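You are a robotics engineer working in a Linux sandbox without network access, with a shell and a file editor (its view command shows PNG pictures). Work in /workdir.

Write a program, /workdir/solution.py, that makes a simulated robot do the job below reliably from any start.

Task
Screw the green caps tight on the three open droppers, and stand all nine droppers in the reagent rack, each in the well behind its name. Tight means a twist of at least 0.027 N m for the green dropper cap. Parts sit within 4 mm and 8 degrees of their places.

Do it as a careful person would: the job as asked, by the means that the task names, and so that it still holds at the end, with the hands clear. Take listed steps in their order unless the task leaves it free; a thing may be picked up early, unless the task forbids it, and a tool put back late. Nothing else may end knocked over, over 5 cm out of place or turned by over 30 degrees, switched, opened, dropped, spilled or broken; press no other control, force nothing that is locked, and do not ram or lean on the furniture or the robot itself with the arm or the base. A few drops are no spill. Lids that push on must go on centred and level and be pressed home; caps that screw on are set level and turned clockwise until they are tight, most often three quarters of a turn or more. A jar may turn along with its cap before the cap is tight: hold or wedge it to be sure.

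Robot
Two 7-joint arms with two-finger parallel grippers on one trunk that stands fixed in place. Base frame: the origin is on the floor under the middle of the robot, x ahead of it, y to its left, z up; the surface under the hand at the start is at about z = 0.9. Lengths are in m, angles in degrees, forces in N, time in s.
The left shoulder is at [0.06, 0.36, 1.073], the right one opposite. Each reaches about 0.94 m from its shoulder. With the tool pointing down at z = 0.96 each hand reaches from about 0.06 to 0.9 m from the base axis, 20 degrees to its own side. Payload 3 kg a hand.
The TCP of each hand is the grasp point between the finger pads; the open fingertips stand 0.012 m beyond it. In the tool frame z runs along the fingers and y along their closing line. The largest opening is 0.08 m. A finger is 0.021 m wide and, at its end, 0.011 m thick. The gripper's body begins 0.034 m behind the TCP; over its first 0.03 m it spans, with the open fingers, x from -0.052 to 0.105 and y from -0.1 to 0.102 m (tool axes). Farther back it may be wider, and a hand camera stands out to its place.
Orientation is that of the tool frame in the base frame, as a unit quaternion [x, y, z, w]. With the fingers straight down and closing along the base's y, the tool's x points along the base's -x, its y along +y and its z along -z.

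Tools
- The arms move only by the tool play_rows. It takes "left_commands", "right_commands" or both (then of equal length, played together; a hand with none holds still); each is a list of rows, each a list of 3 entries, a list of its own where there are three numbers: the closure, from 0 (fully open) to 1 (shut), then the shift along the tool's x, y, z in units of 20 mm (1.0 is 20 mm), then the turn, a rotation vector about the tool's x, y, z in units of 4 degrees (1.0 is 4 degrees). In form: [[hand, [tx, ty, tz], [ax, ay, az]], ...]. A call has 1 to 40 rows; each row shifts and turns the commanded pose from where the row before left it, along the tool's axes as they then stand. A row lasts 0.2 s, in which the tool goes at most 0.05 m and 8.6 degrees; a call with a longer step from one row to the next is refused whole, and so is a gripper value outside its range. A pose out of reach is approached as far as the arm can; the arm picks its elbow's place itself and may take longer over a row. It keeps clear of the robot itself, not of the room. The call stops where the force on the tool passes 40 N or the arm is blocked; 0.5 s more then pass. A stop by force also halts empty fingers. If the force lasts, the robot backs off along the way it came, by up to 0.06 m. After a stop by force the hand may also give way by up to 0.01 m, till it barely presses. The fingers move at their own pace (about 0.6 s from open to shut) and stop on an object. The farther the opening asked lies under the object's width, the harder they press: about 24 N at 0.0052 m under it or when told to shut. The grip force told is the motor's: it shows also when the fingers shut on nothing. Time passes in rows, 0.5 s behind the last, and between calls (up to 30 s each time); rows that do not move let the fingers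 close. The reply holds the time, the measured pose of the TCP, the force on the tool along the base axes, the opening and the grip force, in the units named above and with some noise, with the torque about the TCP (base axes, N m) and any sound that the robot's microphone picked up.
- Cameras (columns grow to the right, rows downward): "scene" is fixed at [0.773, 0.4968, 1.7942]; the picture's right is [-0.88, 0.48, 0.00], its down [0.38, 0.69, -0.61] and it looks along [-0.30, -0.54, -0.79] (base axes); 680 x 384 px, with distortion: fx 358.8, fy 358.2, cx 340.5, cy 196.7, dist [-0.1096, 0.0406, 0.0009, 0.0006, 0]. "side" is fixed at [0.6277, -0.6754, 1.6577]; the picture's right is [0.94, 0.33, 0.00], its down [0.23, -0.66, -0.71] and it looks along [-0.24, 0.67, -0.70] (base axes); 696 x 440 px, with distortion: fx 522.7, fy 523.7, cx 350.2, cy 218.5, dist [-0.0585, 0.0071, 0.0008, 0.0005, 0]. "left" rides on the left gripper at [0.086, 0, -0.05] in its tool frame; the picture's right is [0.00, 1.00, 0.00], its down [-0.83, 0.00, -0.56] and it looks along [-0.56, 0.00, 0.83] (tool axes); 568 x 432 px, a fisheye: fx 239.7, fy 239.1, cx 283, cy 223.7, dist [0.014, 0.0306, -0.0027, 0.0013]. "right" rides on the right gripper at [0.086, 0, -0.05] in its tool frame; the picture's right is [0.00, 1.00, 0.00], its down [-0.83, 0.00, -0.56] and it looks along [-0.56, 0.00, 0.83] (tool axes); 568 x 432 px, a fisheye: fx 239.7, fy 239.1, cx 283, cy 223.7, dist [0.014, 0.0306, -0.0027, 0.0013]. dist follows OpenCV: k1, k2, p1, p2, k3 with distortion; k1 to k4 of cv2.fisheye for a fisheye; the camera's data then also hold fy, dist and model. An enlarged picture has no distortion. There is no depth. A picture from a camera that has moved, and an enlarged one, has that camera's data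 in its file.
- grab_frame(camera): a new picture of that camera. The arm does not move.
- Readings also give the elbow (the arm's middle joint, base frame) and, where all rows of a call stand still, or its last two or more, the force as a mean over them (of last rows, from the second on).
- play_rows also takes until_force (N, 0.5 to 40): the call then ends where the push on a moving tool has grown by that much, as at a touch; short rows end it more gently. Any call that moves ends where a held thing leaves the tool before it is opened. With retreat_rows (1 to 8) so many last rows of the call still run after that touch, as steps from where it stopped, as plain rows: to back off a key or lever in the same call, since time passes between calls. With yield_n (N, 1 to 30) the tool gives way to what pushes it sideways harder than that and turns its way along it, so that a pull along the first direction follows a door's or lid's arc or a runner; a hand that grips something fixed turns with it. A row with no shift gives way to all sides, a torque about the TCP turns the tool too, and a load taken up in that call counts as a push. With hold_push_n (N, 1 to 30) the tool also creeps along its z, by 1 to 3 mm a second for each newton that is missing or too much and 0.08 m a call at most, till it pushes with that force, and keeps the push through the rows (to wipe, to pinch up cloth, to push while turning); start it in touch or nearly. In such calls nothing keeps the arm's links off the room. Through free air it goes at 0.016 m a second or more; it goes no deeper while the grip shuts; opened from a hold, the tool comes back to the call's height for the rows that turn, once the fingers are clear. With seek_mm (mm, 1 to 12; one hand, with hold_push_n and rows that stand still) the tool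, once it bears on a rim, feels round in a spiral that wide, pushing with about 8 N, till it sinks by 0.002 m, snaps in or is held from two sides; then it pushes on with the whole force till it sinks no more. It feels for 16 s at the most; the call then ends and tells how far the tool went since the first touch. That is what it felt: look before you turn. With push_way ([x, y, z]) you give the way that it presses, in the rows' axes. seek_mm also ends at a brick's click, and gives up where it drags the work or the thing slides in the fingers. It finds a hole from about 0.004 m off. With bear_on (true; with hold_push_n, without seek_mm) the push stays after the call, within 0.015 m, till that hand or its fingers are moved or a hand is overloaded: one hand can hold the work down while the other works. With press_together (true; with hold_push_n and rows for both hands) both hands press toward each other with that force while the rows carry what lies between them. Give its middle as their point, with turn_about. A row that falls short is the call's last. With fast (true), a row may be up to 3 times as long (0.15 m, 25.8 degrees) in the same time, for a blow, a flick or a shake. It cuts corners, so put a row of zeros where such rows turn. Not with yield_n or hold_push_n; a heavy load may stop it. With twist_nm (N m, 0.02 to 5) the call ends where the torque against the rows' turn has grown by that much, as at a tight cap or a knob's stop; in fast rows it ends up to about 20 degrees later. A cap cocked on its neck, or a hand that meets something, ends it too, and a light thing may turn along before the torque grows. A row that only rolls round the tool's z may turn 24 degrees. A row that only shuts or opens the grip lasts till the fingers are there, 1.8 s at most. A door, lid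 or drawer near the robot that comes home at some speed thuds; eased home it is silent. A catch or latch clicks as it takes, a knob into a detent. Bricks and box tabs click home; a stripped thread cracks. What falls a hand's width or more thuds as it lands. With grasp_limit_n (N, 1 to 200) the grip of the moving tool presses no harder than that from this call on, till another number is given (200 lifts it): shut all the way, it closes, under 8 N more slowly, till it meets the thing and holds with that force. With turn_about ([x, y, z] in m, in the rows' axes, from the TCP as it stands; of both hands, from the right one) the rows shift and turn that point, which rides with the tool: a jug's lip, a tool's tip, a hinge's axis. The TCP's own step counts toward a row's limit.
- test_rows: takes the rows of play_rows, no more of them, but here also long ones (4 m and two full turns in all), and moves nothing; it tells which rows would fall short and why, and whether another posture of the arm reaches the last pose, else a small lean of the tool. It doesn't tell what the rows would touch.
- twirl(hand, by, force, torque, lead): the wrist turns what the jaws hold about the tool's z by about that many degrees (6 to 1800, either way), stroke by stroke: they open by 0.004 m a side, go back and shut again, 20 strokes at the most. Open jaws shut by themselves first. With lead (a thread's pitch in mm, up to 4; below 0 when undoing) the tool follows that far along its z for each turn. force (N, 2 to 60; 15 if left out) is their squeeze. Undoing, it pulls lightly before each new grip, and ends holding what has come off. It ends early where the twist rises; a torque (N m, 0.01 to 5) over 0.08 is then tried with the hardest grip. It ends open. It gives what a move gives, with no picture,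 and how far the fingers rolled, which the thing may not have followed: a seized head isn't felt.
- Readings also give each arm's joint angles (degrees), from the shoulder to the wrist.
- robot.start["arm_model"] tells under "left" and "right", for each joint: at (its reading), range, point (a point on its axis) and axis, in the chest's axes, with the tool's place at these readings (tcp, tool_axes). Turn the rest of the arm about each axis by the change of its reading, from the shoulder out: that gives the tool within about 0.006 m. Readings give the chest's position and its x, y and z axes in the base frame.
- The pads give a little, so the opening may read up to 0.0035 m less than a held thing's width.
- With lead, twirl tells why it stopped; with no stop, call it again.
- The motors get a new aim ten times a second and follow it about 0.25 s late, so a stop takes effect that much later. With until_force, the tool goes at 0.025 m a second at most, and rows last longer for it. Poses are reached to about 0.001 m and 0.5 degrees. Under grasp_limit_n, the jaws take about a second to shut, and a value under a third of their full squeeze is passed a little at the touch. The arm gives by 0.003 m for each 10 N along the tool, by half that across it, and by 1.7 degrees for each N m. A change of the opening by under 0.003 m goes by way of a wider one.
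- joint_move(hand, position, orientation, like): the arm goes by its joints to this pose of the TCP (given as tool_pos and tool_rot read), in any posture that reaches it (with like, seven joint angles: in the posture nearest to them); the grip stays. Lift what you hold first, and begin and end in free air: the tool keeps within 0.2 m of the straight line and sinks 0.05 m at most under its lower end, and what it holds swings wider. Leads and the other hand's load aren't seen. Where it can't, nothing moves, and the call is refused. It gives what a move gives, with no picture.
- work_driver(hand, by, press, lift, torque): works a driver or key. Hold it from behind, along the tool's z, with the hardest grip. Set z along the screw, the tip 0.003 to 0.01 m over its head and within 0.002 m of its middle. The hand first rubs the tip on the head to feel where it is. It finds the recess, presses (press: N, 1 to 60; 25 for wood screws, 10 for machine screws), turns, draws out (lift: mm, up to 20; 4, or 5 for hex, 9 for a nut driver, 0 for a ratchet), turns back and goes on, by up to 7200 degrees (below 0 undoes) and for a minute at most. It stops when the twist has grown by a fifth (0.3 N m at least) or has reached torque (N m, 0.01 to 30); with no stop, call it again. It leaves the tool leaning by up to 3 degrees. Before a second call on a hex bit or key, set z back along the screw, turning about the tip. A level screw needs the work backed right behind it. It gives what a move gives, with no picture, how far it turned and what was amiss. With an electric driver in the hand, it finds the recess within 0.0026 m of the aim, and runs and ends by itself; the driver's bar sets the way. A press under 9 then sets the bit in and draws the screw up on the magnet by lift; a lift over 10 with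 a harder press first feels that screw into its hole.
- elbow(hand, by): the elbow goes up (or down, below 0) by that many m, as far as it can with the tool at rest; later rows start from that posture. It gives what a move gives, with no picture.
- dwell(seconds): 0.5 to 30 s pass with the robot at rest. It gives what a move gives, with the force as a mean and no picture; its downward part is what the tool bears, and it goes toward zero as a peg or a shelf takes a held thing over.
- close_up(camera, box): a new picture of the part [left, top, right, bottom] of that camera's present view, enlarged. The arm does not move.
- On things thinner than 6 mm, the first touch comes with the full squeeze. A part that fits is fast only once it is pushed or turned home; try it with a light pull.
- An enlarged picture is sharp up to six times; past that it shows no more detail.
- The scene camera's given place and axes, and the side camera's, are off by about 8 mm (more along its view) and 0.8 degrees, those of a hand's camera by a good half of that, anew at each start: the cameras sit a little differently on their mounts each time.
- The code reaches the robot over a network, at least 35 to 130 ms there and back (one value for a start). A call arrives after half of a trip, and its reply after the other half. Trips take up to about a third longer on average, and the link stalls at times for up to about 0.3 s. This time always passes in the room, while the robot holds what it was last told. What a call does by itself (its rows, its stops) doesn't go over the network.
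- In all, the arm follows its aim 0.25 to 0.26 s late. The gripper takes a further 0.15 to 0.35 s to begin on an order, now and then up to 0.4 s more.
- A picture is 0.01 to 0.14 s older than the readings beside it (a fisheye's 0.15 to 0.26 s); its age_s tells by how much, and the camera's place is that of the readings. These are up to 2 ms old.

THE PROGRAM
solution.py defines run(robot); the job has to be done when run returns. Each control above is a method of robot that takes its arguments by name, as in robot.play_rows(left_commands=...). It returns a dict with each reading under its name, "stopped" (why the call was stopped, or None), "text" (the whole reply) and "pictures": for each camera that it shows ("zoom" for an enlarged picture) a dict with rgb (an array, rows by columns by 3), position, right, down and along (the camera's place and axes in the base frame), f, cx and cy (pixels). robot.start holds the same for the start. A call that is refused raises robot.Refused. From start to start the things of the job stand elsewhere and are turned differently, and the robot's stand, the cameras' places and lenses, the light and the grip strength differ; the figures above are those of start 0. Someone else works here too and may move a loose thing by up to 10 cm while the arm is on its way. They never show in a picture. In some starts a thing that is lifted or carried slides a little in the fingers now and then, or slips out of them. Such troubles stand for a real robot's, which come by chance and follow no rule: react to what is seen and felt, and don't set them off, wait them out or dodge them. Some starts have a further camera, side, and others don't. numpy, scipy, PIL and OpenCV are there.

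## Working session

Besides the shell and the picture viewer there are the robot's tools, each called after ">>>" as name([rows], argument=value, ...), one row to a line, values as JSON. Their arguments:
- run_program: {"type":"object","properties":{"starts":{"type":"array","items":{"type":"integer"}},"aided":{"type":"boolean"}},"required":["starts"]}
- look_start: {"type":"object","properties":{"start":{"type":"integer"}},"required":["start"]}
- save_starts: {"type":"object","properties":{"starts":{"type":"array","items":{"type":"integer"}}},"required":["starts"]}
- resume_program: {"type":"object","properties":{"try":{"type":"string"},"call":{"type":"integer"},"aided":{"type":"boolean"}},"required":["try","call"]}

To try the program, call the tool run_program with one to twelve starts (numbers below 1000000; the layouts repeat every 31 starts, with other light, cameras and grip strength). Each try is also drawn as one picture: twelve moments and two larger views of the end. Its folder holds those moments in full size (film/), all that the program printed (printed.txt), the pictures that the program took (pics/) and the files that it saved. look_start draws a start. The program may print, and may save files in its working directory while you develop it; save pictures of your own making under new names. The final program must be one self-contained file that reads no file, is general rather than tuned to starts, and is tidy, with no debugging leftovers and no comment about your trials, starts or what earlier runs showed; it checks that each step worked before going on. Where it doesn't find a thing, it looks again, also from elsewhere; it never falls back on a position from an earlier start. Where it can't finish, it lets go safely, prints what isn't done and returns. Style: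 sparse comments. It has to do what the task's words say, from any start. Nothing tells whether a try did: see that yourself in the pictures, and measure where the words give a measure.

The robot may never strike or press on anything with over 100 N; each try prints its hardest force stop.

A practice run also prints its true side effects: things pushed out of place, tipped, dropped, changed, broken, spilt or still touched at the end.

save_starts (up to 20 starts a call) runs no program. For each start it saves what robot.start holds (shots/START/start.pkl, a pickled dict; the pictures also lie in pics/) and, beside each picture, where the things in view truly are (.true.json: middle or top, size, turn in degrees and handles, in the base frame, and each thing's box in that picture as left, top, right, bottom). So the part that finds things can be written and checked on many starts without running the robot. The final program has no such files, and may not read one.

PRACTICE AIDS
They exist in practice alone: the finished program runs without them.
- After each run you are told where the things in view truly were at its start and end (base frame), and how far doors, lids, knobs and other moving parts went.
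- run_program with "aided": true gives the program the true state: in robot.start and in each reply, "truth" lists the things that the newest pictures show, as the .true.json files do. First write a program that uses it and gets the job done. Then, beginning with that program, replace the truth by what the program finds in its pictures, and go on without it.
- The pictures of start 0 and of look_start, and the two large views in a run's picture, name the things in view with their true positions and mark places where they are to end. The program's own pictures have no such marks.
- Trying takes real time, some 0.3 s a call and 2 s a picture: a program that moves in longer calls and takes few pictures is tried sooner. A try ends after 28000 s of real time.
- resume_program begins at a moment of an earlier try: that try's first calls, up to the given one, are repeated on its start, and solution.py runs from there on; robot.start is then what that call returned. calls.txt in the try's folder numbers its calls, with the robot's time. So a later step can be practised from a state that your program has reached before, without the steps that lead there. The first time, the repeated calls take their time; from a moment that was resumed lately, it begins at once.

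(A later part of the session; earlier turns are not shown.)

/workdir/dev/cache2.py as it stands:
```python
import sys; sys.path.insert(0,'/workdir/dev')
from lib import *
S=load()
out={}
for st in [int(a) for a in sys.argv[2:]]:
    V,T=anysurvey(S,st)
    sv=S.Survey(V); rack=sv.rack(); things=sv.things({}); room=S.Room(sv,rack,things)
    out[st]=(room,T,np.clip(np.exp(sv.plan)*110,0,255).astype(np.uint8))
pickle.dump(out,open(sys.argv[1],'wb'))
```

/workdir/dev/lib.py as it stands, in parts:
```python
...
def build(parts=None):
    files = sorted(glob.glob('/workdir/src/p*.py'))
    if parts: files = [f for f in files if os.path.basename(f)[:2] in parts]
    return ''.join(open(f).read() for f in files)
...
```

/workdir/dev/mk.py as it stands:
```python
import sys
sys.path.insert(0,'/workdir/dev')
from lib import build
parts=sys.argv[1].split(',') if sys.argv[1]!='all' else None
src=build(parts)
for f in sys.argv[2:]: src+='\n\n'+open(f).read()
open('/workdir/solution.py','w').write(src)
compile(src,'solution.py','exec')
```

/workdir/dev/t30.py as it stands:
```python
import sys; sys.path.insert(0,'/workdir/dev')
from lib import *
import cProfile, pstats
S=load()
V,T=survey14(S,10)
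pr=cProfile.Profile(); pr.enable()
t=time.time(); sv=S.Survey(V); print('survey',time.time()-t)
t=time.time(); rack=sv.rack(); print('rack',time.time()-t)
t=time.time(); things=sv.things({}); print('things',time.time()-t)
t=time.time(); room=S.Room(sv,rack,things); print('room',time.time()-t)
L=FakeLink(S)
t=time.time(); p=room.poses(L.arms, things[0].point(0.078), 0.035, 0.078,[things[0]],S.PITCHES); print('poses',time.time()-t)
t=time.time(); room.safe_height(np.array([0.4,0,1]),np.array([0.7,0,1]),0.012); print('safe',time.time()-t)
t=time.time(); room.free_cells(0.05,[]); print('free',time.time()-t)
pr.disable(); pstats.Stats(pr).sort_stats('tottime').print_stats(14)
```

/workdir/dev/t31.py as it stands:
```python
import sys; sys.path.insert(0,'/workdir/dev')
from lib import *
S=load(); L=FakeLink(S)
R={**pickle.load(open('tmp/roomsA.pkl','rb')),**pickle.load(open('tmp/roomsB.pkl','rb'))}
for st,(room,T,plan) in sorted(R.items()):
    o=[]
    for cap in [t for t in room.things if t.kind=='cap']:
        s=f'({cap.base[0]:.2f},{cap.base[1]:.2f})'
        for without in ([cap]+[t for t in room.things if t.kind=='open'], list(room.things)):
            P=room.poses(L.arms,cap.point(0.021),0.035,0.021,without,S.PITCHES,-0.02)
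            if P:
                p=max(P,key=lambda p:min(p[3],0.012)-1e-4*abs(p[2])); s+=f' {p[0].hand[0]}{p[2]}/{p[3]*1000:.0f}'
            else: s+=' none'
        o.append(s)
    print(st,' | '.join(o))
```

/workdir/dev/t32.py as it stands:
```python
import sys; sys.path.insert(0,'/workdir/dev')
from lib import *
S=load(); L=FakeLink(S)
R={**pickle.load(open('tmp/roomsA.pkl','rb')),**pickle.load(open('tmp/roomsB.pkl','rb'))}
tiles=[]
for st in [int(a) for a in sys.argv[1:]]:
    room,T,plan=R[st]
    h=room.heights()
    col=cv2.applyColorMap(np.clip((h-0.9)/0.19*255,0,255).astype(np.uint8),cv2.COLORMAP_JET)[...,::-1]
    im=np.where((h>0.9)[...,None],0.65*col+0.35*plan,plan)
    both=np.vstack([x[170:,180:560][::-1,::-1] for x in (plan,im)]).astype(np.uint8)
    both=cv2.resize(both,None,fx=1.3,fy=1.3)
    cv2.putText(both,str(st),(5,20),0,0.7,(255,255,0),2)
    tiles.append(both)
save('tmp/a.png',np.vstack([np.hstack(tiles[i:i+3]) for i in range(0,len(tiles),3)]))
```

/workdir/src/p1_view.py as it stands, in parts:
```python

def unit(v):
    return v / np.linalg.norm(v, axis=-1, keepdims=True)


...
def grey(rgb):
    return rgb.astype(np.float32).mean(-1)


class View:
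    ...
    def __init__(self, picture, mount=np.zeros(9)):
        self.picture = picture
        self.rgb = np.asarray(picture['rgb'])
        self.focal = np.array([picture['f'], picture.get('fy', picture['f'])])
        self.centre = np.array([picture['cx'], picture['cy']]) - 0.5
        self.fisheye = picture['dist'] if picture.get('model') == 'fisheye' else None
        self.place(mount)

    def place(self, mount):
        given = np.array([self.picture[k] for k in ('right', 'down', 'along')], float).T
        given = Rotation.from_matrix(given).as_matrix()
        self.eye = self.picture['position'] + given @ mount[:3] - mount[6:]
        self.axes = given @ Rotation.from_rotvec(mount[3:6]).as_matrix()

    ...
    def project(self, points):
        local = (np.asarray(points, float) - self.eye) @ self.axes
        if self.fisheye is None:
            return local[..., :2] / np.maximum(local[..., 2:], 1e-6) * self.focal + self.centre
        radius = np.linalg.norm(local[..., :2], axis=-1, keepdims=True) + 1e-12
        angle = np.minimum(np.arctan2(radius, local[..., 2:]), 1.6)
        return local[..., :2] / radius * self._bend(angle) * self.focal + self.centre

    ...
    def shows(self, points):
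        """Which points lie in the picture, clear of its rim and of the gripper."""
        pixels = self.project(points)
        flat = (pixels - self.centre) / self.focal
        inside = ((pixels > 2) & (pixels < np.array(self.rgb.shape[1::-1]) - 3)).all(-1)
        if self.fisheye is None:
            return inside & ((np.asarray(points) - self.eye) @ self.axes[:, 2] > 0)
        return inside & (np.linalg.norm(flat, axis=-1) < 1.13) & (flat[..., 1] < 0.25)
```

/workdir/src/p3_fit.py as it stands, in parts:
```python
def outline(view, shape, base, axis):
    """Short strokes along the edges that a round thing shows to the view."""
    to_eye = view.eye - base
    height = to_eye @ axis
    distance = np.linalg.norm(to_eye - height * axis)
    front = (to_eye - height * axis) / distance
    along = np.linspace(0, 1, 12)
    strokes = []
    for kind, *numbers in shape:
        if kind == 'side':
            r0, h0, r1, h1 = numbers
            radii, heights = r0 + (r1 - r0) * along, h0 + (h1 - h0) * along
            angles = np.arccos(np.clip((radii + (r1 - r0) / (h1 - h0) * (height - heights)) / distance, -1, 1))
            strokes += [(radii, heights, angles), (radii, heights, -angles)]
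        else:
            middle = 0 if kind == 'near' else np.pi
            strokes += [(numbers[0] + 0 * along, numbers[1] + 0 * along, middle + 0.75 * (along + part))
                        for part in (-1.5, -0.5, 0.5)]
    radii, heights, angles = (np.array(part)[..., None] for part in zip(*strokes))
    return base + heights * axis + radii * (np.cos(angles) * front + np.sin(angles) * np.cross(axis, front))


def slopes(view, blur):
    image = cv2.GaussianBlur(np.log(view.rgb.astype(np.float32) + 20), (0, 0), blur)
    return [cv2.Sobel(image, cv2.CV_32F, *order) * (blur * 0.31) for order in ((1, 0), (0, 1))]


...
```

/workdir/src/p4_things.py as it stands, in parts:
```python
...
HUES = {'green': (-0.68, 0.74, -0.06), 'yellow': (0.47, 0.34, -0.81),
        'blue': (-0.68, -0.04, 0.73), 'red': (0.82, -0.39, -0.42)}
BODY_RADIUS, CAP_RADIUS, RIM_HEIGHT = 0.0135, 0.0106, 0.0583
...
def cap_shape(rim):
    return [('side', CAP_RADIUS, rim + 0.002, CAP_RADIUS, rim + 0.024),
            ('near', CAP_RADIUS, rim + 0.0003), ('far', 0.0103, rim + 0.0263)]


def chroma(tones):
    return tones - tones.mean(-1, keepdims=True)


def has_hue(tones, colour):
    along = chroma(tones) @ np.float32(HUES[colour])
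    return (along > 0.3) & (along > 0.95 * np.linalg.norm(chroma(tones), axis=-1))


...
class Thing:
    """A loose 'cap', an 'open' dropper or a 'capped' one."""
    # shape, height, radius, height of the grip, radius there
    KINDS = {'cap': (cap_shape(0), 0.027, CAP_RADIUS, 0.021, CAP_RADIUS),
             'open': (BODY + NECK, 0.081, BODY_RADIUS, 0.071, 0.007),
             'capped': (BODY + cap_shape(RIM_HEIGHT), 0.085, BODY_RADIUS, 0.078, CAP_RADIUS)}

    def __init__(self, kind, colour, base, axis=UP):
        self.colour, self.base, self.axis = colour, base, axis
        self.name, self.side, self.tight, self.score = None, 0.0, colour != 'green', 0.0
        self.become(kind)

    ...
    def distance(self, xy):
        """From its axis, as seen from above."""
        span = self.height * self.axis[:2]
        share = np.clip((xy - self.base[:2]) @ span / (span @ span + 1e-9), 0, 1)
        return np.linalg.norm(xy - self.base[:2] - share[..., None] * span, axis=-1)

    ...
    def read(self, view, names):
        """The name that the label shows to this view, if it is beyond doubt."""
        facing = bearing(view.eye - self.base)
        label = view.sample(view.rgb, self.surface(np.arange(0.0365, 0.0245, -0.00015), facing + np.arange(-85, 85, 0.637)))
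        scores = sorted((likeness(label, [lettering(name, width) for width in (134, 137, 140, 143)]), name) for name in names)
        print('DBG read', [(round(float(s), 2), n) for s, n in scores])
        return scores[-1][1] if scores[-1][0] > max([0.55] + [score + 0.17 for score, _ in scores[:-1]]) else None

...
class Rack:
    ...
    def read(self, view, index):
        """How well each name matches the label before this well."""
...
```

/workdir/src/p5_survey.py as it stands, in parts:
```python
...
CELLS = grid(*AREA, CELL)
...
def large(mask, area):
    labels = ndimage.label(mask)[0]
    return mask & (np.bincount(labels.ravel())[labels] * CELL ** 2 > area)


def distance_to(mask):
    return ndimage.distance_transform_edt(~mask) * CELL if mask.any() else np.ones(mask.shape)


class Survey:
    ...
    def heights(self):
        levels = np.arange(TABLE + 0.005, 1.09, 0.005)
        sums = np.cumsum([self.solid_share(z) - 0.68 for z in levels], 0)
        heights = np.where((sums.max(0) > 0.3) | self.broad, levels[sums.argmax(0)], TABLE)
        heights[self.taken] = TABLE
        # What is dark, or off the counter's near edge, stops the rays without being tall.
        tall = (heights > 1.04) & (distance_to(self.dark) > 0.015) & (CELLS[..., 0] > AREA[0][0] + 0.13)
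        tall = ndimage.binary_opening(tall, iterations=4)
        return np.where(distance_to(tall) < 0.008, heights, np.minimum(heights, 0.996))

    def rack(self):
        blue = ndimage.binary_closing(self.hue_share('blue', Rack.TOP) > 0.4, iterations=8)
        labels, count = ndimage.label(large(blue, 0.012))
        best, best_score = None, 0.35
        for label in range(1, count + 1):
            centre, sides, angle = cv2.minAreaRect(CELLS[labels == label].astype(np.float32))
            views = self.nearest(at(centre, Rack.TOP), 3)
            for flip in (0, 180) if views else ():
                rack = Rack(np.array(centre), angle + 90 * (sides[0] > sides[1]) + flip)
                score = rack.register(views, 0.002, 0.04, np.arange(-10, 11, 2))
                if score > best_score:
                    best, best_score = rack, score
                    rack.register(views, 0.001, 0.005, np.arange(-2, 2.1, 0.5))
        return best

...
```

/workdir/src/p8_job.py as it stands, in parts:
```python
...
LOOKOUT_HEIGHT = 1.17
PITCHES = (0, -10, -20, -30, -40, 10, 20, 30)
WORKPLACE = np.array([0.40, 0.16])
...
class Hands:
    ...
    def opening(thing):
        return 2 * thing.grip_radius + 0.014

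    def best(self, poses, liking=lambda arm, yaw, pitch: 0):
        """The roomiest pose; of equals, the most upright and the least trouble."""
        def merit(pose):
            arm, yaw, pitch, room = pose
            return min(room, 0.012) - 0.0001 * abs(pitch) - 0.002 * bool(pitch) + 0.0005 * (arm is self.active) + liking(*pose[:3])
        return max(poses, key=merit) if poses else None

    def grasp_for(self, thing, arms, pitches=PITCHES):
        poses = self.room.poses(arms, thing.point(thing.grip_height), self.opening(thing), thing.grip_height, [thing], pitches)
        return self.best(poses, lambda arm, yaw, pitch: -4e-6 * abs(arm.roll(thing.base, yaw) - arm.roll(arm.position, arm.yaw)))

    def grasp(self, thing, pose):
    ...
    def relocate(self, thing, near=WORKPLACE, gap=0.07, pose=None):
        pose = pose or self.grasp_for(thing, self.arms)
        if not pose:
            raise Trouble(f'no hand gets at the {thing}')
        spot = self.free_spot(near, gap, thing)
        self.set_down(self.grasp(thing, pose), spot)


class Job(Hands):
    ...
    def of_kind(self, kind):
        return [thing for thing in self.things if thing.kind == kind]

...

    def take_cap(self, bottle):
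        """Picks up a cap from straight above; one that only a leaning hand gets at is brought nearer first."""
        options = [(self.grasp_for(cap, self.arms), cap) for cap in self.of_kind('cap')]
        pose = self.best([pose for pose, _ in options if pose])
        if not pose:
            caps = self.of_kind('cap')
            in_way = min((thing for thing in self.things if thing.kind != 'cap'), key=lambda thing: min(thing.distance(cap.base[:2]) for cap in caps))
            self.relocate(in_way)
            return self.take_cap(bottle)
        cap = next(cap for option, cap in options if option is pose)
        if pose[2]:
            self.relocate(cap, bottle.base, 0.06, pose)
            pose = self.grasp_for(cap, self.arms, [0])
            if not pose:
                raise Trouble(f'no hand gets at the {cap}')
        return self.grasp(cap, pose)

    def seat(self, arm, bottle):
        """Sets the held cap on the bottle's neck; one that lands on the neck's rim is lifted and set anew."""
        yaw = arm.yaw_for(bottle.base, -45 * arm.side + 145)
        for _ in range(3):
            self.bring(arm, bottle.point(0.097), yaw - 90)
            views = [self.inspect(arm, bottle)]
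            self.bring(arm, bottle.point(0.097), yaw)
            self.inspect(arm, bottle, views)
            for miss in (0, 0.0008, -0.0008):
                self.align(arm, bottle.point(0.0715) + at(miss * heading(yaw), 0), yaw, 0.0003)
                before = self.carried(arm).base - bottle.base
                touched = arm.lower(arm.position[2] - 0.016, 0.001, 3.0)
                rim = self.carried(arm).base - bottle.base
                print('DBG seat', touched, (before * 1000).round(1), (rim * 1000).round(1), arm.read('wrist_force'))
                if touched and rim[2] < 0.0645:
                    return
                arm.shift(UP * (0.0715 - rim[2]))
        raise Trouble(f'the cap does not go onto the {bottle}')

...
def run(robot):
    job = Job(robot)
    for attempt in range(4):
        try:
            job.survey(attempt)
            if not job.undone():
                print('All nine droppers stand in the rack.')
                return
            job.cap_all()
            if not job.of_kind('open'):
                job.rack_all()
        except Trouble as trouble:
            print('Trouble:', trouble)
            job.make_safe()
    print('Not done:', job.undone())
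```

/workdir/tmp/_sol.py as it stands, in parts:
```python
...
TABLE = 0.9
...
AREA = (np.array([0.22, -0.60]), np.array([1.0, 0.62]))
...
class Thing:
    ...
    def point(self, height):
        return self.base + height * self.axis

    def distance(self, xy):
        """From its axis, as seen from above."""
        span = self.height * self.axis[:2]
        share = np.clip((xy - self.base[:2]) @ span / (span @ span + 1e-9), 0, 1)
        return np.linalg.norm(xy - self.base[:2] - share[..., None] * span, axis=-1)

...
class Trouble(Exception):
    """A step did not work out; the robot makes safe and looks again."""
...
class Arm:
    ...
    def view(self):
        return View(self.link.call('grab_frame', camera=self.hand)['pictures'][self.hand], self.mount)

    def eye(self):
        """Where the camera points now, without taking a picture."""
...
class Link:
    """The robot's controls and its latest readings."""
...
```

View /workdir/tmp/a.png

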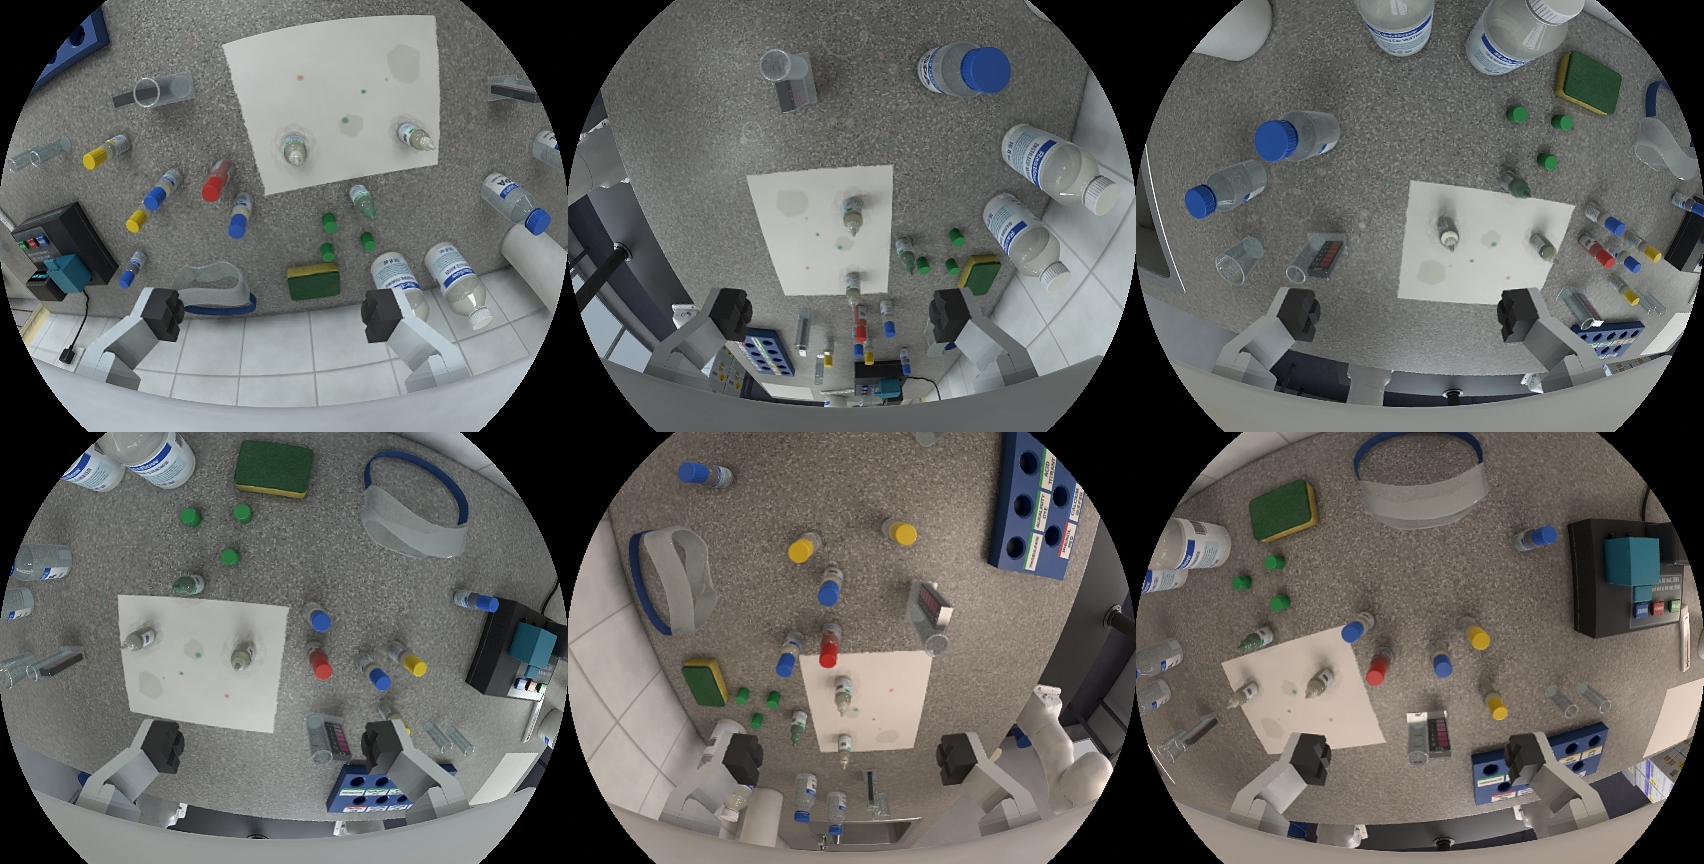

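```bash
cd /workdir; python3 - <<'EOF'
import re
p='src/p5_survey.py'; s=open(p).read()
old=s[s.index("        heights[self.taken] = TABLE\n"):s.index("    def rack(self):")]
new='''        heights[self.taken] = TABLE
        # Low fringes round the known things are their shadows.
        sure = large((heights > 0.955) | ((heights > TABLE) & (distance_to(self.taken) > 0.03)), 0.0002)
        heights[distance_to(sure) > 0.012] = TABLE
        # Even colour stops the rays without being tall: so the sponge, dark things and the floor beyond the edge.
        sponge = large(ndimage.binary_opening(self.plan @ np.float32([-0.3, 1, -0.7]) > 0.3, iterations=6), 0.002)
        heights = np.where(distance_to(sponge) < 0.025, np.minimum(heights, 0.936), heights)
        tall = (heights > 1.04) & (distance_to(self.dark) > 0.015) & (CELLS[..., 0] > AREA[0][0] + 0.13)
        tall = ndimage.binary_opening(tall, iterations=4)
        return np.where(distance_to(tall) < 0.008, heights, np.minimum(heights, 0.996))

'''
s=s.replace(old,new)
# faster small reductions
open(p,'w').write(s)
p='src/p4_things.py'; s=open(p).read()
s=s.replace('''    return tones - tones.mean(-1, keepdims=True)''','''    return tones @ np.float32(np.eye(3) - 1 / 3)''')
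s=s.replace('''    along = chroma(tones) @ np.float32(HUES[colour])
    return (along > 0.3) & (along > 0.95 * np.linalg.norm(chroma(tones), axis=-1))''','''    along = tones @ np.float32(HUES[colour])
    return (along > 0.3) & (along > 0.95 * length(chroma(tones)))''')
s=s.replace("(cap_shape(0), 0.027, CAP_RADIUS, 0.021, CAP_RADIUS)","(cap_shape(0), 0.027, CAP_RADIUS, 0.023, CAP_RADIUS)")
s=s.replace("return np.linalg.norm(xy - self.base[:2] - share[..., None] * span, axis=-1)","return length(xy - self.base[:2] - share[..., None] * span)")
open(p,'w').write(s)
p='src/p1_view.py'; s=open(p).read()
s=s.replace('''def unit(v):
    return v / np.linalg.norm(v, axis=-1, keepdims=True)''','''def length(v):
    return np.sqrt(np.einsum('...i,...i', v, v))


def unit(v):
    return v / length(v)[..., None]''')
s=s.replace("radius = np.linalg.norm(local[..., :2], axis=-1, keepdims=True) + 1e-12","radius = length(local[..., :2])[..., None] + 1e-12")
s=s.replace("return rgb.astype(np.float32).mean(-1)","return rgb @ np.full(3, 1 / 3, np.float32)")
s=s.replace("inside = ((pixels > 2) & (pixels < np.array(self.rgb.shape[1::-1]) - 3)).all(-1)","inside = np.minimum(*np.moveaxis(np.minimum(pixels - 2, np.array(self.rgb.shape[1::-1]) - 3 - pixels), -1, 0)) > 0")
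s=s.replace("        self.place(mount)\n\n","        self.slopes = {}\n        self.place(mount)\n\n",1)
open(p,'w').write(s)
p='src/p3_fit.py'; s=open(p).read()
s=s.replace('''    image = cv2.GaussianBlur(np.log(view.rgb.astype(np.float32) + 20), (0, 0), blur)
    return [cv2.Sobel(image, cv2.CV_32F, *order) * (blur * 0.31) for order in ((1, 0), (0, 1))]''','''    blur = round(blur * 2) / 2
    if blur not in view.slopes:
        image = cv2.GaussianBlur(np.log(view.rgb.astype(np.float32) + 20), (0, 0), blur)
        view.slopes[blur] = [cv2.Sobel(image, cv2.CV_32F, *order) * (blur * 0.31) for order in ((1, 0), (0, 1))]
    return view.slopes[blur]''')
open(p,'w').write(s)
import glob
for p in glob.glob('src/p*.py'):
    s=open(p).read()
    # np.linalg.norm(X, axis=-1) -> length(X)
    out='';i=0
    while True:
        j=s.find('np.linalg.norm(',i)
        if j<0: out+=s[i:]; break
        k=j+len('np.linalg.norm('); d=1
        while d: d+= (s[k]=='(')-(s[k]==')'); k+=1
        inner=s[j+15:k-1]
        inner=re.sub(r', axis=-?1$','',inner)
        out+=s[i:j]+'length('+inner+')'; i=k
    open(p,'w').write(out)
p='src/p8_job.py'; s=open(p).read()
s=s.replace("PITCHES = (0, -10, -20, -30, -40, 10, 20, 30)","PITCHES = (0, -10, -20, -30, -40, 10, 18, 25)")
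open(p,'w').write(s)
EOF
grep -n "length(" src/*.py | grep -n "axis=" ; python3 dev/t30.py | cut -c1-150 | head -24
(python3 dev/cache2.py tmp/roomsA.pkl 2 4 6 7 8 10 11 13 14 16 17 & sleep 1; python3 dev/cache2.py tmp/roomsB.pkl 0 1 3 5 9 12 15 18 22 27; wait)
sed -i 's/cap.point(0.021),0.035,0.021/cap.point(0.023),0.033,0.023/' dev/t31.py; python3 dev/t31.py; python3 dev/t32.py 10 1 13 16 9 14
```

```text
survey 5.6093409061431885
rack 1.4118387699127197
things 4.876172304153442
room 2.0011186599731445
poses 0.9532797336578369
safe 0.13569307327270508
free 0.15659213066101074
         417047 function calls (415159 primitive calls) in 15.146 seconds

   Ordered by: internal time
   List reduced from 416 to 14 due to restriction <14>

   ncalls  tottime  percall  cumtime  percall filename:lineno(function)
     3602    2.808    0.001    3.514    0.001 /workdir/tmp/_sol.py:72(project)
     5991    1.914    0.000    1.914    0.000 {method 'reduce' of 'numpy.ufunc' objects}
     1764    1.237    0.001    1.237    0.001 {warpAffine}
        1    0.681    0.681    5.609    5.609 /workdir/tmp/_sol.py:464(__init__)
     8247    0.568    0.000    0.568    0.000 {built-in method numpy._core._multiarray_umath.c_einsum}
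     7898    0.527    0.000    0.527    0.000 {built-in method numpy.array}
       58    0.431    0.007    0.548    0.009 /workdir/tmp/_sol.py:319(distance)
     7381    0.397    0.000    0.397    0.000 {method 'astype' of 'numpy.ndarray' objects}
     1812    0.366    0.000    0.366    0.000 {remap}
     3602    0.327    0.000    0.327    0.000 /workdir/tmp/_sol.py:68(_bend)
       15    0.292    0.019    0.292    0.019 {built-in method scipy.ndimage._nd_image.euclidean_feature_transform}
0 (0.78,0.20) l0/17 l0/17 | (0.73,0.11) l0/17 l0/17 | (0.81,0.09) l18/17 l18/17
1 (0.83,0.13) l-20/13 l-20/13 | (0.73,0.28) l0/20 l0/20 | (0.68,0.00) r-10/-3 l10/0
2 (0.64,0.35) l0/15 l0/15 | (0.82,0.13) l-10/14 l-10/17 | (0.76,0.06) l18/12 l0/16
3 (0.76,0.15) l0/20 l0/20 | (0.77,0.23) l0/19 l0/19 | (0.77,0.00) r-10/11 l10/16
4 (0.79,0.18) l0/20 l0/20 | (0.73,0.13) l0/20 l0/20 | (0.82,0.03) l-30/-0 l25/12
5 (0.83,0.19) l18/12 l18/12 | (0.78,0.13) l0/19 l0/19 | (0.76,0.02) l18/8 l10/18
6 (0.82,0.04) l18/12 l18/12 | (0.82,0.14) l-10/11 l-10/11 | (0.76,0.22) l0/20 l0/20
7 (0.81,0.19) l10/17 l10/17 | (0.76,0.11) l0/13 l0/13 | (0.74,0.04) l0/16 l0/16
8 (0.78,-0.11) r18/15 r10/18 | (0.74,0.20) l0/17 l0/17 | (0.75,-0.06) r0/19 r0/17
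9 (0.88,0.03) l-40/2 l-40/2 | (0.79,0.00) l18/15 l18/15 | (0.79,0.13) l-10/16 l-10/16
10 (0.80,0.24) l0/9 l0/13 | (0.80,0.28) l0/13 l0/13 | (0.81,0.11) l18/-9 l18/13
11 (0.72,0.29) l0/20 l0/20 | (0.76,0.17) l0/12 l0/12 | (0.79,0.04) l18/-5 l18/17
12 (0.75,0.22) l0/12 l0/12 | (0.79,0.32) l0/15 l0/15 | (0.78,0.09) l25/-0 l10/13
13 (0.85,0.27) l18/15 l18/15 | (0.84,0.17) l-10/13 l-10/13 | (0.83,0.10) l18/12 l18/17
14 (0.80,0.26) l0/18 l0/18 | (0.86,0.33) l18/12 l18/12 | (0.76,0.10) l-20/11 l0/20
15 (0.77,0.16) l0/13 l0/13 | (0.75,0.08) l0/20 l0/20 | (0.71,-0.06) l-30/16 r0/20
16 (0.87,0.20) l25/17 l25/17 | (0.88,0.13) l-30/8 l-30/8 | (0.82,0.14) l-10/18 l-10/18
17 (0.79,0.21) l0/13 l0/13 | (0.82,0.08) l18/17 l18/17 | (0.73,0.14) l0/20 l0/20
18 (0.83,-0.05) r-20/12 r18/12 | (0.82,0.06) l18/14 l18/14 | (0.73,-0.02) l0/14 l0/20
22 (0.79,0.14) l0/20 l0/20 | (0.83,-0.05) r-30/-12 r25/17 | (0.86,0.07) l25/15 l25/13
27 (0.79,0.23) l0/15 l0/15 | (0.85,-0.04) r-30/13 r-30/13 | (0.79,0.11) l-10/13 l-10/13
```

View /workdir/tmp/a.png

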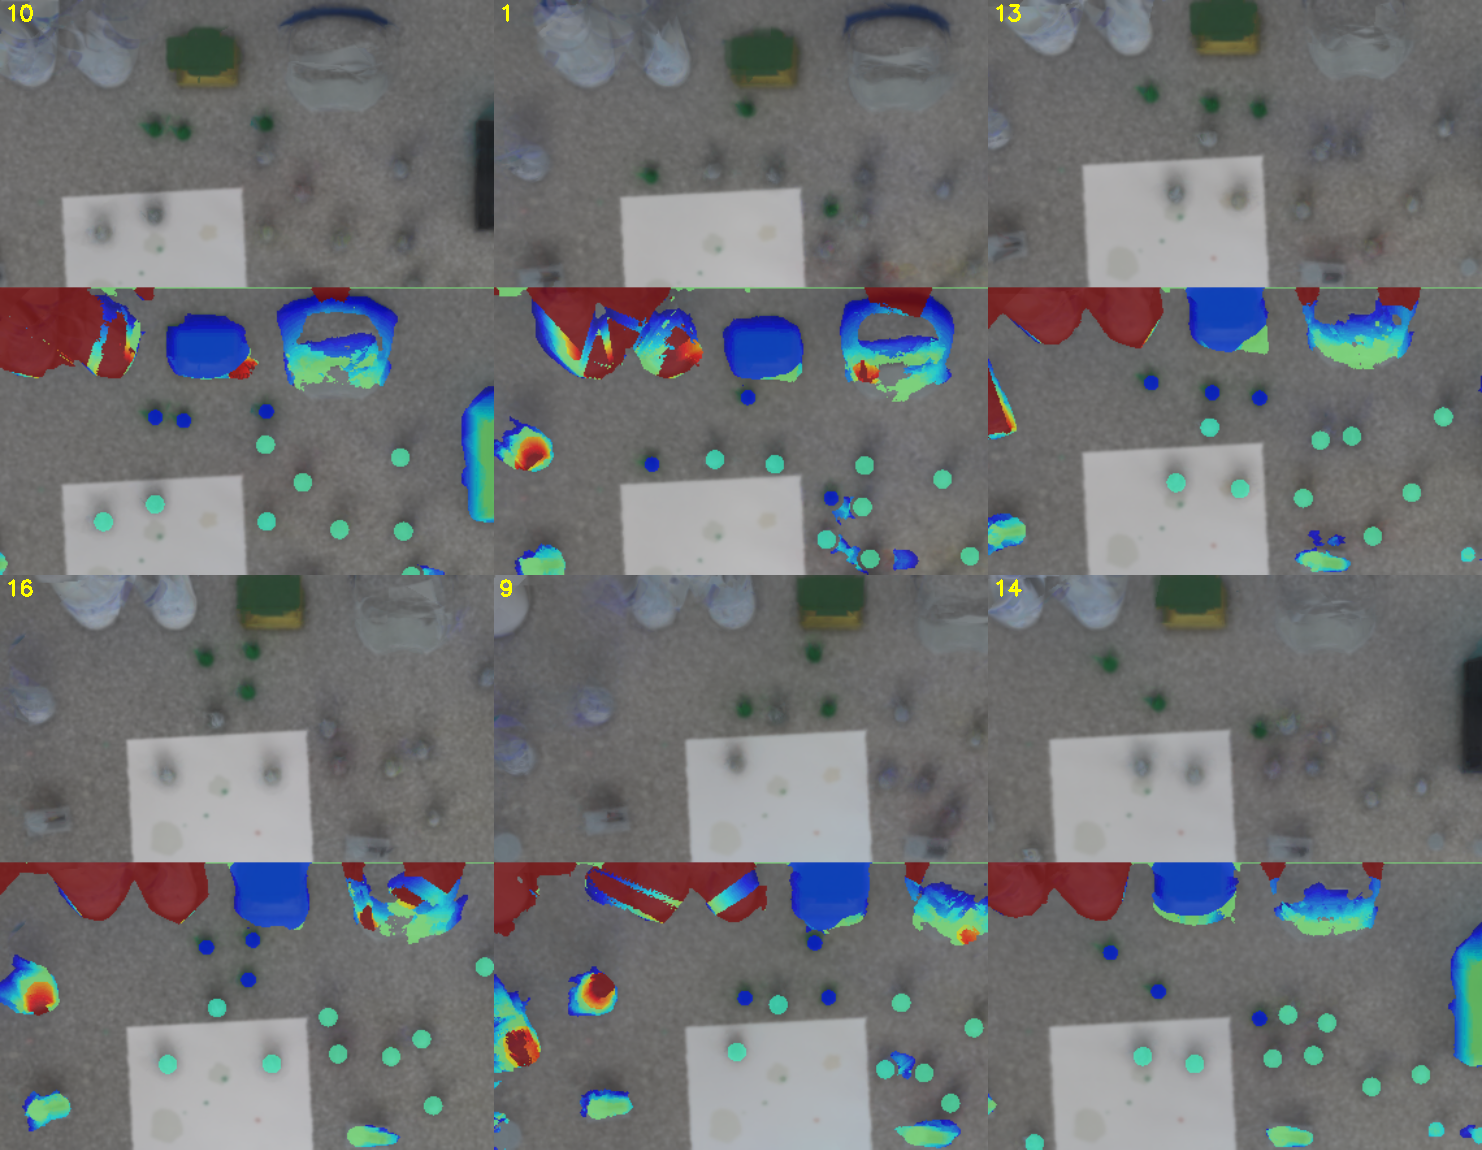

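```bash
cd /workdir; python3 - <<'EOF'
p='src/p5_survey.py'; s=open(p).read()
s=s.replace("sure = large((heights > 0.955) | ((heights > TABLE) & (distance_to(self.taken) > 0.03)), 0.0002)","sure = large((heights > TABLE) & (distance_to(self.taken) > np.where(heights > 0.955, 0.012, 0.03)), 0.0002)")
s=s.replace("distance_to(sponge) < 0.025","distance_to(sponge) < 0.045")
open(p,'w').write(s)
p='src/p8_job.py'; s=open(p).read()
s=s.replace('''    def grasp_for(self, thing, arms, pitches=PITCHES):
        poses = self.room.poses(arms, thing.point(thing.grip_height), self.opening(thing), thing.grip_height, [thing], pitches)''','''    def grasp_for(self, thing, arms, pitches=PITCHES, without=()):
        poses = self.room.poses(arms, thing.point(thing.grip_height), self.opening(thing), thing.grip_height, [thing, *without], pitches)''')
old=s[s.index("    def take_cap(self, bottle):"):s.index("    def seat(self")]
new='''    def in_way(self, thing):
        """A dropper that keeps the hands from the thing."""
        others = sorted((other for other in self.things if other is not thing and other.kind != 'cap'),
                        key=lambda other: other.distance(thing.base[:2]))
        for count in range(1, min(len(others), 5) + 1):
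            if self.grasp_for(thing, self.arms, without=others[:count]):
                return others[count - 1]
        raise Trouble(f'no hand gets at the {thing}')

    def take_cap(self, bottle):
        """Picks up a cap from straight above; one that only a leaning hand gets at is brought nearer first."""
        for _ in range(8):
            options = {self.grasp_for(cap, self.arms): cap for cap in self.of_kind('cap')}
            pose = self.best([pose for pose in options if pose])
            if not pose:
                self.relocate(self.in_way(options[None]))
            elif pose[2]:
                self.relocate(options[pose], bottle.base, 0.06, pose)
            else:
                return self.grasp(options[pose], pose)
        raise Trouble('no hand gets at a cap')

'''
s=s.replace(old,new)
s=s.replace("return 2 * thing.grip_radius + 0.014","return 2 * thing.grip_radius + 0.012")
open(p,'w').write(s)
EOF
cat > dev/spy.py <<'EOF'
import json, pickle, time
_run = run
def run(robot):
    seen = {}
    call = Link.call
    def spy(self, name, **a):
        r = call(self, name, **a)
        for t in r.get('truth', []):
            if 'dropper' in t['name']: seen[t['name'], round(t['centre'][0], 2), round(t['centre'][1], 2)] = (self.reading['time_s'], t)
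        if 'heard' in r.get('text', ''): print('DBG', self.reading['time_s'], [l for l in r['text'].splitlines() if 'heard' in l])
        return r
    Link.call = spy
    t0 = time.time()
    try: _run(robot)
    finally:
        json.dump(list(seen.values()), open('truth.json', 'w'))
        print('DBG real', round(time.time() - t0), 'cpu', round(time.process_time()))
EOF
sed -i 's/for attempt in range(4):/for attempt in range(2):/' src/p8_job.py
python3 dev/mk.py all dev/spy.py
```

```text
(no output)
```

>>> run_program(starts=[0,10], aided=true)

```text
start 0: the program ran to its end; ended at 666 s after 351 calls; force stops 0; side effects: none; picture: runs/015_start0/film.png
truly, at the start (base frame, m): thiosulfate dropper middle [0.659, 0.276, 0.941], turned -76.0 degrees; alkalinity dye dropper middle [0.652, 0.18, 0.941], turned -70.0 degrees; acid titrant dropper middle [0.778, 0.026, 0.94], turned -51.0 degrees; dpd buffer dropper middle [0.547, -0.194, 0.94], turned 129.0 degrees; dpd dye dropper middle [0.608, -0.095, 0.94], turned -114.0 degrees; phenol red dropper middle [0.685, -0.147, 0.94], turned -87.0 degrees; calcium buffer dropper middle [0.642, 0.015, 0.94], turned -106.0 degrees; calcium dye dropper middle [0.652, -0.035, 0.94], turned -81.0 degrees; edta titrant dropper middle [0.68, -0.209, 0.94], turned -70.0 degrees; green dropper cap middle [0.784, 0.197, 0.913], turned -106.0 degrees; green dropper cap middle [0.731, 0.109, 0.913], turned -113.0 degrees; green dropper cap middle [0.809, 0.095, 0.913], turned -72.0 degrees; yellow dropper cap middle [0.547, -0.194, 0.971], turned 129.0 degrees; photometer vial middle [0.54, -0.27, 0.936], turned -90.0 degrees; yellow dropper cap middle [0.608, -0.095, 0.971], turned -114.0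 degrees; photometer vial middle [0.53, -0.34, 0.936], turned -90.0 degrees
truly, at the end (base frame, m): thiosulfate dropper middle [0.41, -0.151, 0.947], turned -74.0 degrees; alkalinity dye dropper middle [0.409, -0.207, 0.947], turned -63.0 degrees; acid titrant dropper middle [0.409, -0.264, 0.947], turned -113.0 degrees; dpd buffer dropper middle [0.654, -0.178, 0.913], turned 99.0 degrees; dpd dye dropper middle [0.608, -0.095, 0.94], turned -114.0 degrees; phenol red dropper middle [0.685, -0.147, 0.94], turned -87.0 degrees; calcium buffer dropper middle [0.642, 0.015, 0.94], turned -106.0 degrees; calcium dye dropper middle [0.652, -0.035, 0.94], turned -81.0 degrees; edta titrant dropper middle [0.68, -0.209, 0.94], turned -70.0 degrees; green dropper cap middle [0.409, -0.207, 0.979], turned -16.0 degrees; green dropper cap middle [0.41, -0.151, 0.979], turned 0.0 degrees; green dropper cap middle [0.409, -0.264, 0.979], turned -76.0 degrees; yellow dropper cap middle [0.608, -0.095, 0.971], turned -114.0 degrees; photometer vial middle [0.54, -0.27, 0.936], turned -90.0 degrees; blue dropper cap middle [0.68, -0.209, 0.971], turned -70.0 degrees; red dropper cap middle [0.685, -0.147, 0.971], turned -87.0 degrees
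truly, parts that move: zero button slides from 0 (shut) to 3 (open) mm: -0 at the start, -0 to -0 on the way, -0 at the end; power button slides from 0 (shut) to 3 (open) mm: -0 at the start, -0 to -0 on the way, -0 at the end; photometer lid turns from 0 (shut) to 88 (open) degrees: 0 at the start, 0 to 0 on the way, 0 at the end; read button slides from 0 (shut) to 3 (open) mm: -0 at the start, -0 to -0 on the way, -0 at the end
]
DBG twist 4 stopped in row 7 (left hand): the torque grew by the amount asked; the commanded pose is now the measured one [0.3175 0.1346 0.9771] [-0.2, 0.4, 0.8] [-0.03, 0.0, 0.02]
DBG inspect green capped dropper at (0.318, 0.135) [ 4.  -1.8  0. ] 0.66 1.0
DBG tight 361.6177483238823 2 -0.1
DBG inspect green capped dropper at (0.318, 0.135) [-0.1  0.1  0. ] 0.64 1.0
DBG read [(0.23, 'ALKALINITY DYE'), (0.33, 'THIOSULFATE'), (0.74, 'ACID TITRANT')]
DBG side 264.0 264.0 252.0 0.122
DBG grasp acid titrant capped dropper at (0.318, 0.135) right 82.5 0 0.016 504.0
DBG inspect acid titrant capped dropper at (0.318, 0.135) [-0.2 -0.1  0. ] 0.66 1.0
DBG held acid titrant capped dropper at (0.406, -0.260) [ 4.5  0.2 -0.4] [-2.9  0.5] 0.74
DBG register 0.84 [0.1 0.  0. ] 0.0
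DBG insert True [-1.  -0.2  8.5] [0.2, 0.2, 0.1]
DBG seek None [-4.3 -1.   6.3] [-2.7, -8.7, 6.8]
DBG inspect green capped dropper at (0.397, 0.074) [ 0.6 -0.5  0. ] 0.6 1.0
DBG read [(0.33, 'ALKALINITY DYE'), (0.4, 'ACID TITRANT'), (0.65, 'THIOSULFATE')]
DBG side 156.0 156.0 152.0 0.139
DBG grasp thiosulfate capped dropper at (0.397, 0.074) right -30.0 0 0.0281 556.9
DBG inspect thiosulfate capped dropper at (0.397, 0.074) [ 0.1 -0.2  0. ] 0.58 1.0
DBG held thiosulfate capped dropper at (0.403, -0.143) [ 4.   0.2 -0.5] [-3.2 -0.2] 0.72
DBG register 0.8 [ 0.9 -3.6  0. ] 0.0
DBG settle 0.0006 [0.0006 0.001  0.0003] 0.23
DBG insert True [-1.1 -0.8  8.5] [-0.5, 0.0, 1.0]
DBG seek None [ 0.7 -1.   6.4] [-0.8, 0.9, 5.2]
DBG grasp alkalinity dye capped dropper at (0.403, 0.160) right 22.5 0 0.0627 607.4
DBG inspect alkalinity dye capped dropper at (0.404, 0.160) [ 0.6 -0.5  0. ] 0.68 1.0
DBG held alkalinity dye capped dropper at (0.410, -0.207) [ 0.1  0.5 -0.1] [-0.5  0.5] 0.7
DBG register 0.83 [-0.1 -1.2  0. ] 45.0
DBG insert True [-0.6  0.6  7.2] [0.6, -0.3, 0.7]
DBG inspect yellow capped dropper at (0.547, -0.195) [ 0.  -0.5  0. ] 0.58 1.0
DBG read [(0.28, 'DPD DYE'), (0.73, 'DPD BUFFER')]
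DBG side 44.0 24.0 24.0 0.134
DBG grasp dpd buffer capped dropper at (0.547, -0.195) right 97.5 0 0.0131 647.6
DBG inspect dpd buffer capped dropper at (0.547, -0.194) [0.2 0.6 0. ] 0.5 1.0
Trouble: a move was stopped: stopped in row 8 (right hand): the held thing left the tool; the commanded pose is now the measured one
the dpd buffer capped dropper at (0.547, -0.194) is not in the fingers
Not done: ['DPD BUFFER', 'DPD DYE', 'PHENOL RED', 'CALCIUM BUFFER', 'CALCIUM DYE', 'EDTA TITRANT']
DBG real 1187 cpu 114

start 10: the program ran to its end; ended at 951 s after 499 calls; force stops 0; side effects: none; picture: runs/015_start10/film.png
truly, at the start (base frame, m): thiosulfate dropper middle [0.64, 0.36, 0.941], turned -102.0 degrees; alkalinity dye dropper middle [0.667, 0.28, 0.941], turned 74.0 degrees; acid titrant dropper middle [0.641, 0.109, 0.94], turned -65.0 degrees; dpd buffer dropper middle [0.557, -0.114, 0.94], turned -71.0 degrees; dpd dye dropper middle [0.628, -0.003, 0.94], turned -120.0 degrees; phenol red dropper middle [0.701, 0.053, 0.94], turned -87.0 degrees; calcium buffer dropper middle [0.759, 0.111, 0.94], turned -152.0 degrees; calcium dye dropper middle [0.626, -0.102, 0.94], turned -66.0 degrees; edta titrant dropper middle [0.739, -0.097, 0.94], turned -30.0 degrees; green dropper cap middle [0.801, 0.28, 0.913], turned 77.0 degrees; green dropper cap middle [0.796, 0.237, 0.913], turned -106.0 degrees; green dropper cap middle [0.81, 0.109, 0.913], turned -79.0 degrees; yellow dropper cap middle [0.557, -0.114, 0.971], turned -71.0 degrees; blue dropper cap middle [0.626, -0.102, 0.971], turned -66.0 degrees; photometer vial middle [0.54, -0.17, 0.936], turned -90.0 degrees; photometer vial middle [0.53, -0.24, 0.936],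 turned -90.0 degrees
truly, at the end (base frame, m): thiosulfate dropper middle [0.409, -0.046, 0.947], turned 113.0 degrees; alkalinity dye dropper middle [0.41, -0.102, 0.947], turned -50.0 degrees; acid titrant dropper middle [0.41, -0.161, 0.947], turned -103.0 degrees; dpd buffer dropper middle [0.409, -0.218, 0.947], turned -169.0 degrees; dpd dye dropper middle [0.409, -0.273, 0.947], turned 150.0 degrees; phenol red dropper middle [0.348, -0.075, 0.947], turned -139.0 degrees; calcium buffer dropper middle [0.347, -0.131, 0.947], turned 118.0 degrees; calcium dye dropper middle [0.347, -0.189, 0.947], turned -43.0 degrees; edta titrant dropper middle [0.348, -0.245, 0.947], turned -96.0 degrees; green dropper cap middle [0.41, -0.161, 0.979], turned 103.0 degrees; green dropper cap middle [0.409, -0.046, 0.979], turned 174.0 degrees; green dropper cap middle [0.41, -0.102, 0.979], turned -79.0 degrees; spare paper towel middle [0.34, -0.63, 0.9]; pH comparator middle [0.572, 0.544, 0.947], turned -82.0 degrees; sample cup middle [0.53, 0.7, 0.939], turned -90.0 degrees; yellow dropper cap middle [0.409, -0.273, 0.978], turned 150.0 degrees
truly, parts that move: read button slides from 0 (shut) to 3 (open) mm: -0 at the start, -0 to -0 on the way, -0 at the end; power button slides from 0 (shut) to 3 (open) mm: -0 at the start, -0 to -0 on the way, -0 at the end; zero button slides from 0 (shut) to 3 (open) mm: -0 at the start, -0 to -0 on the way, -0 at the end; photometer lid turns from 0 (shut) to 88 (open) degrees: 0 at the start, 0 to 0 on the way, 0 at the end
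sp dpd buffer capped dropper at (0.557, -0.114) right 60.0 0 0.0126 664.2
DBG inspect dpd buffer capped dropper at (0.556, -0.114) [-0.4 -0.1  0. ] 0.62 1.0
DBG held dpd buffer capped dropper at (0.409, -0.218) [ 0.1  0.1 -0.2] [ 0.5 -0.2] 0.64
DBG register 0.76 [ 0.2 -0.1  0. ] -37.5
DBG insert True [ 0.4 -0.4  7.7] [-0.6, -0.6, 0.4]
DBG inspect blue capped dropper at (0.626, -0.102) [0.2 0.1 0. ] 0.71 1.0
DBG read [(0.27, 'CALCIUM BUFFER'), (0.28, 'EDTA TITRANT'), (0.8, 'CALCIUM DYE')]
DBG side 204.0 204.0 204.0 0.14
DBG grasp calcium dye capped dropper at (0.626, -0.102) right 22.5 0 0.0287 701.2
DBG inspect calcium dye capped dropper at (0.626, -0.102) [0.2 0.1 0. ] 0.68 1.0
DBG held calcium dye capped dropper at (0.346, -0.187) [ 0.4  0.5 -0. ] [ 0.5 -0.5] 0.73
DBG register 0.7 [-0.1  0.1  0. ] 45.0
DBG insert True [-0.5 -0.   7.3] [-0.4, 0.1, 1.1]
DBG grasp dpd dye capped dropper at (0.628, -0.004) right 45.0 0 0.0161 737.2
DBG inspect dpd dye capped dropper at (0.628, -0.003) [-0.5  0.4  0. ] 0.66 1.0
DBG held dpd dye capped dropper at (0.409, -0.275) [-0.5 -0.1 -0.5] [ 0.3 -0.4] 0.66
DBG register 0.65 [ 0.2 -0.1  0. ] -45.0
DBG insert True [ 0.7 -0.1  7.5] [0.1, -0.1, 0.0]
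DBG grasp red capped dropper at (0.701, 0.053) left -60.0 0 0.0538 775.3
DBG inspect red capped dropper at (0.702, 0.053) [1.  0.3 0. ] 0.67 1.0
DBG held red capped dropper at (0.402, 0.160) [ 0.3  0.5 -0.5] [ 0.3 -0.2] 0.73
DBG set down True [0.3998 0.1609 0.9006]
DBG grasp phenol red capped dropper at (0.400, 0.161) right 90.0 0 0.0619 816.6
DBG inspect phenol red capped dropper at (0.399, 0.161) [-1.2 -0.4  0. ] 0.7 1.0
DBG held phenol red capped dropper at (0.348, -0.074) [ 0.2  0.2 -0.3] [ 0.5 -0. ] 0.78
DBG register 0.67 [0.  0.2 0. ] 45.0
DBG insert True [-0.2 -0.2  7.3] [-0.1, -0.6, 0.3]
DBG grasp edta titrant capped dropper at (0.739, -0.097) right 22.5 0 0.0265 858.8
DBG inspect edta titrant capped dropper at (0.739, -0.097) [-0.2  0.1  0. ] 0.68 1.0
DBG held edta titrant capped dropper at (0.342, -0.242) [ 2.9 -0.  -0.3] [-2.  -0.1] 0.71
DBG register 0.64 [-0.2 -0.3  0. ] -45.0
DBG insert True [-0.4  1.5 28.4] [-0.6, 1.9, 0.1]
DBG seek None [ 0.2 -1.1  8. ] [2.6, 7.5, 5.8]
DBG hole DPD BUFFER -0.27
DBG hole CALCIUM BUFFER -0.4
DBG hole PHENOL RED -0.49
DBG hole DPD DYE -0.3
DBG hole ACID TITRANT -0.23
DBG hole THIOSULFATE -0.37
DBG hole ALKALINITY DYE -0.1
DBG hole CALCIUM DYE -0.38
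DBG hole EDTA TITRANT -0.23
All nine droppers stand in the rack.
DBG real 1729 cpu 140
```

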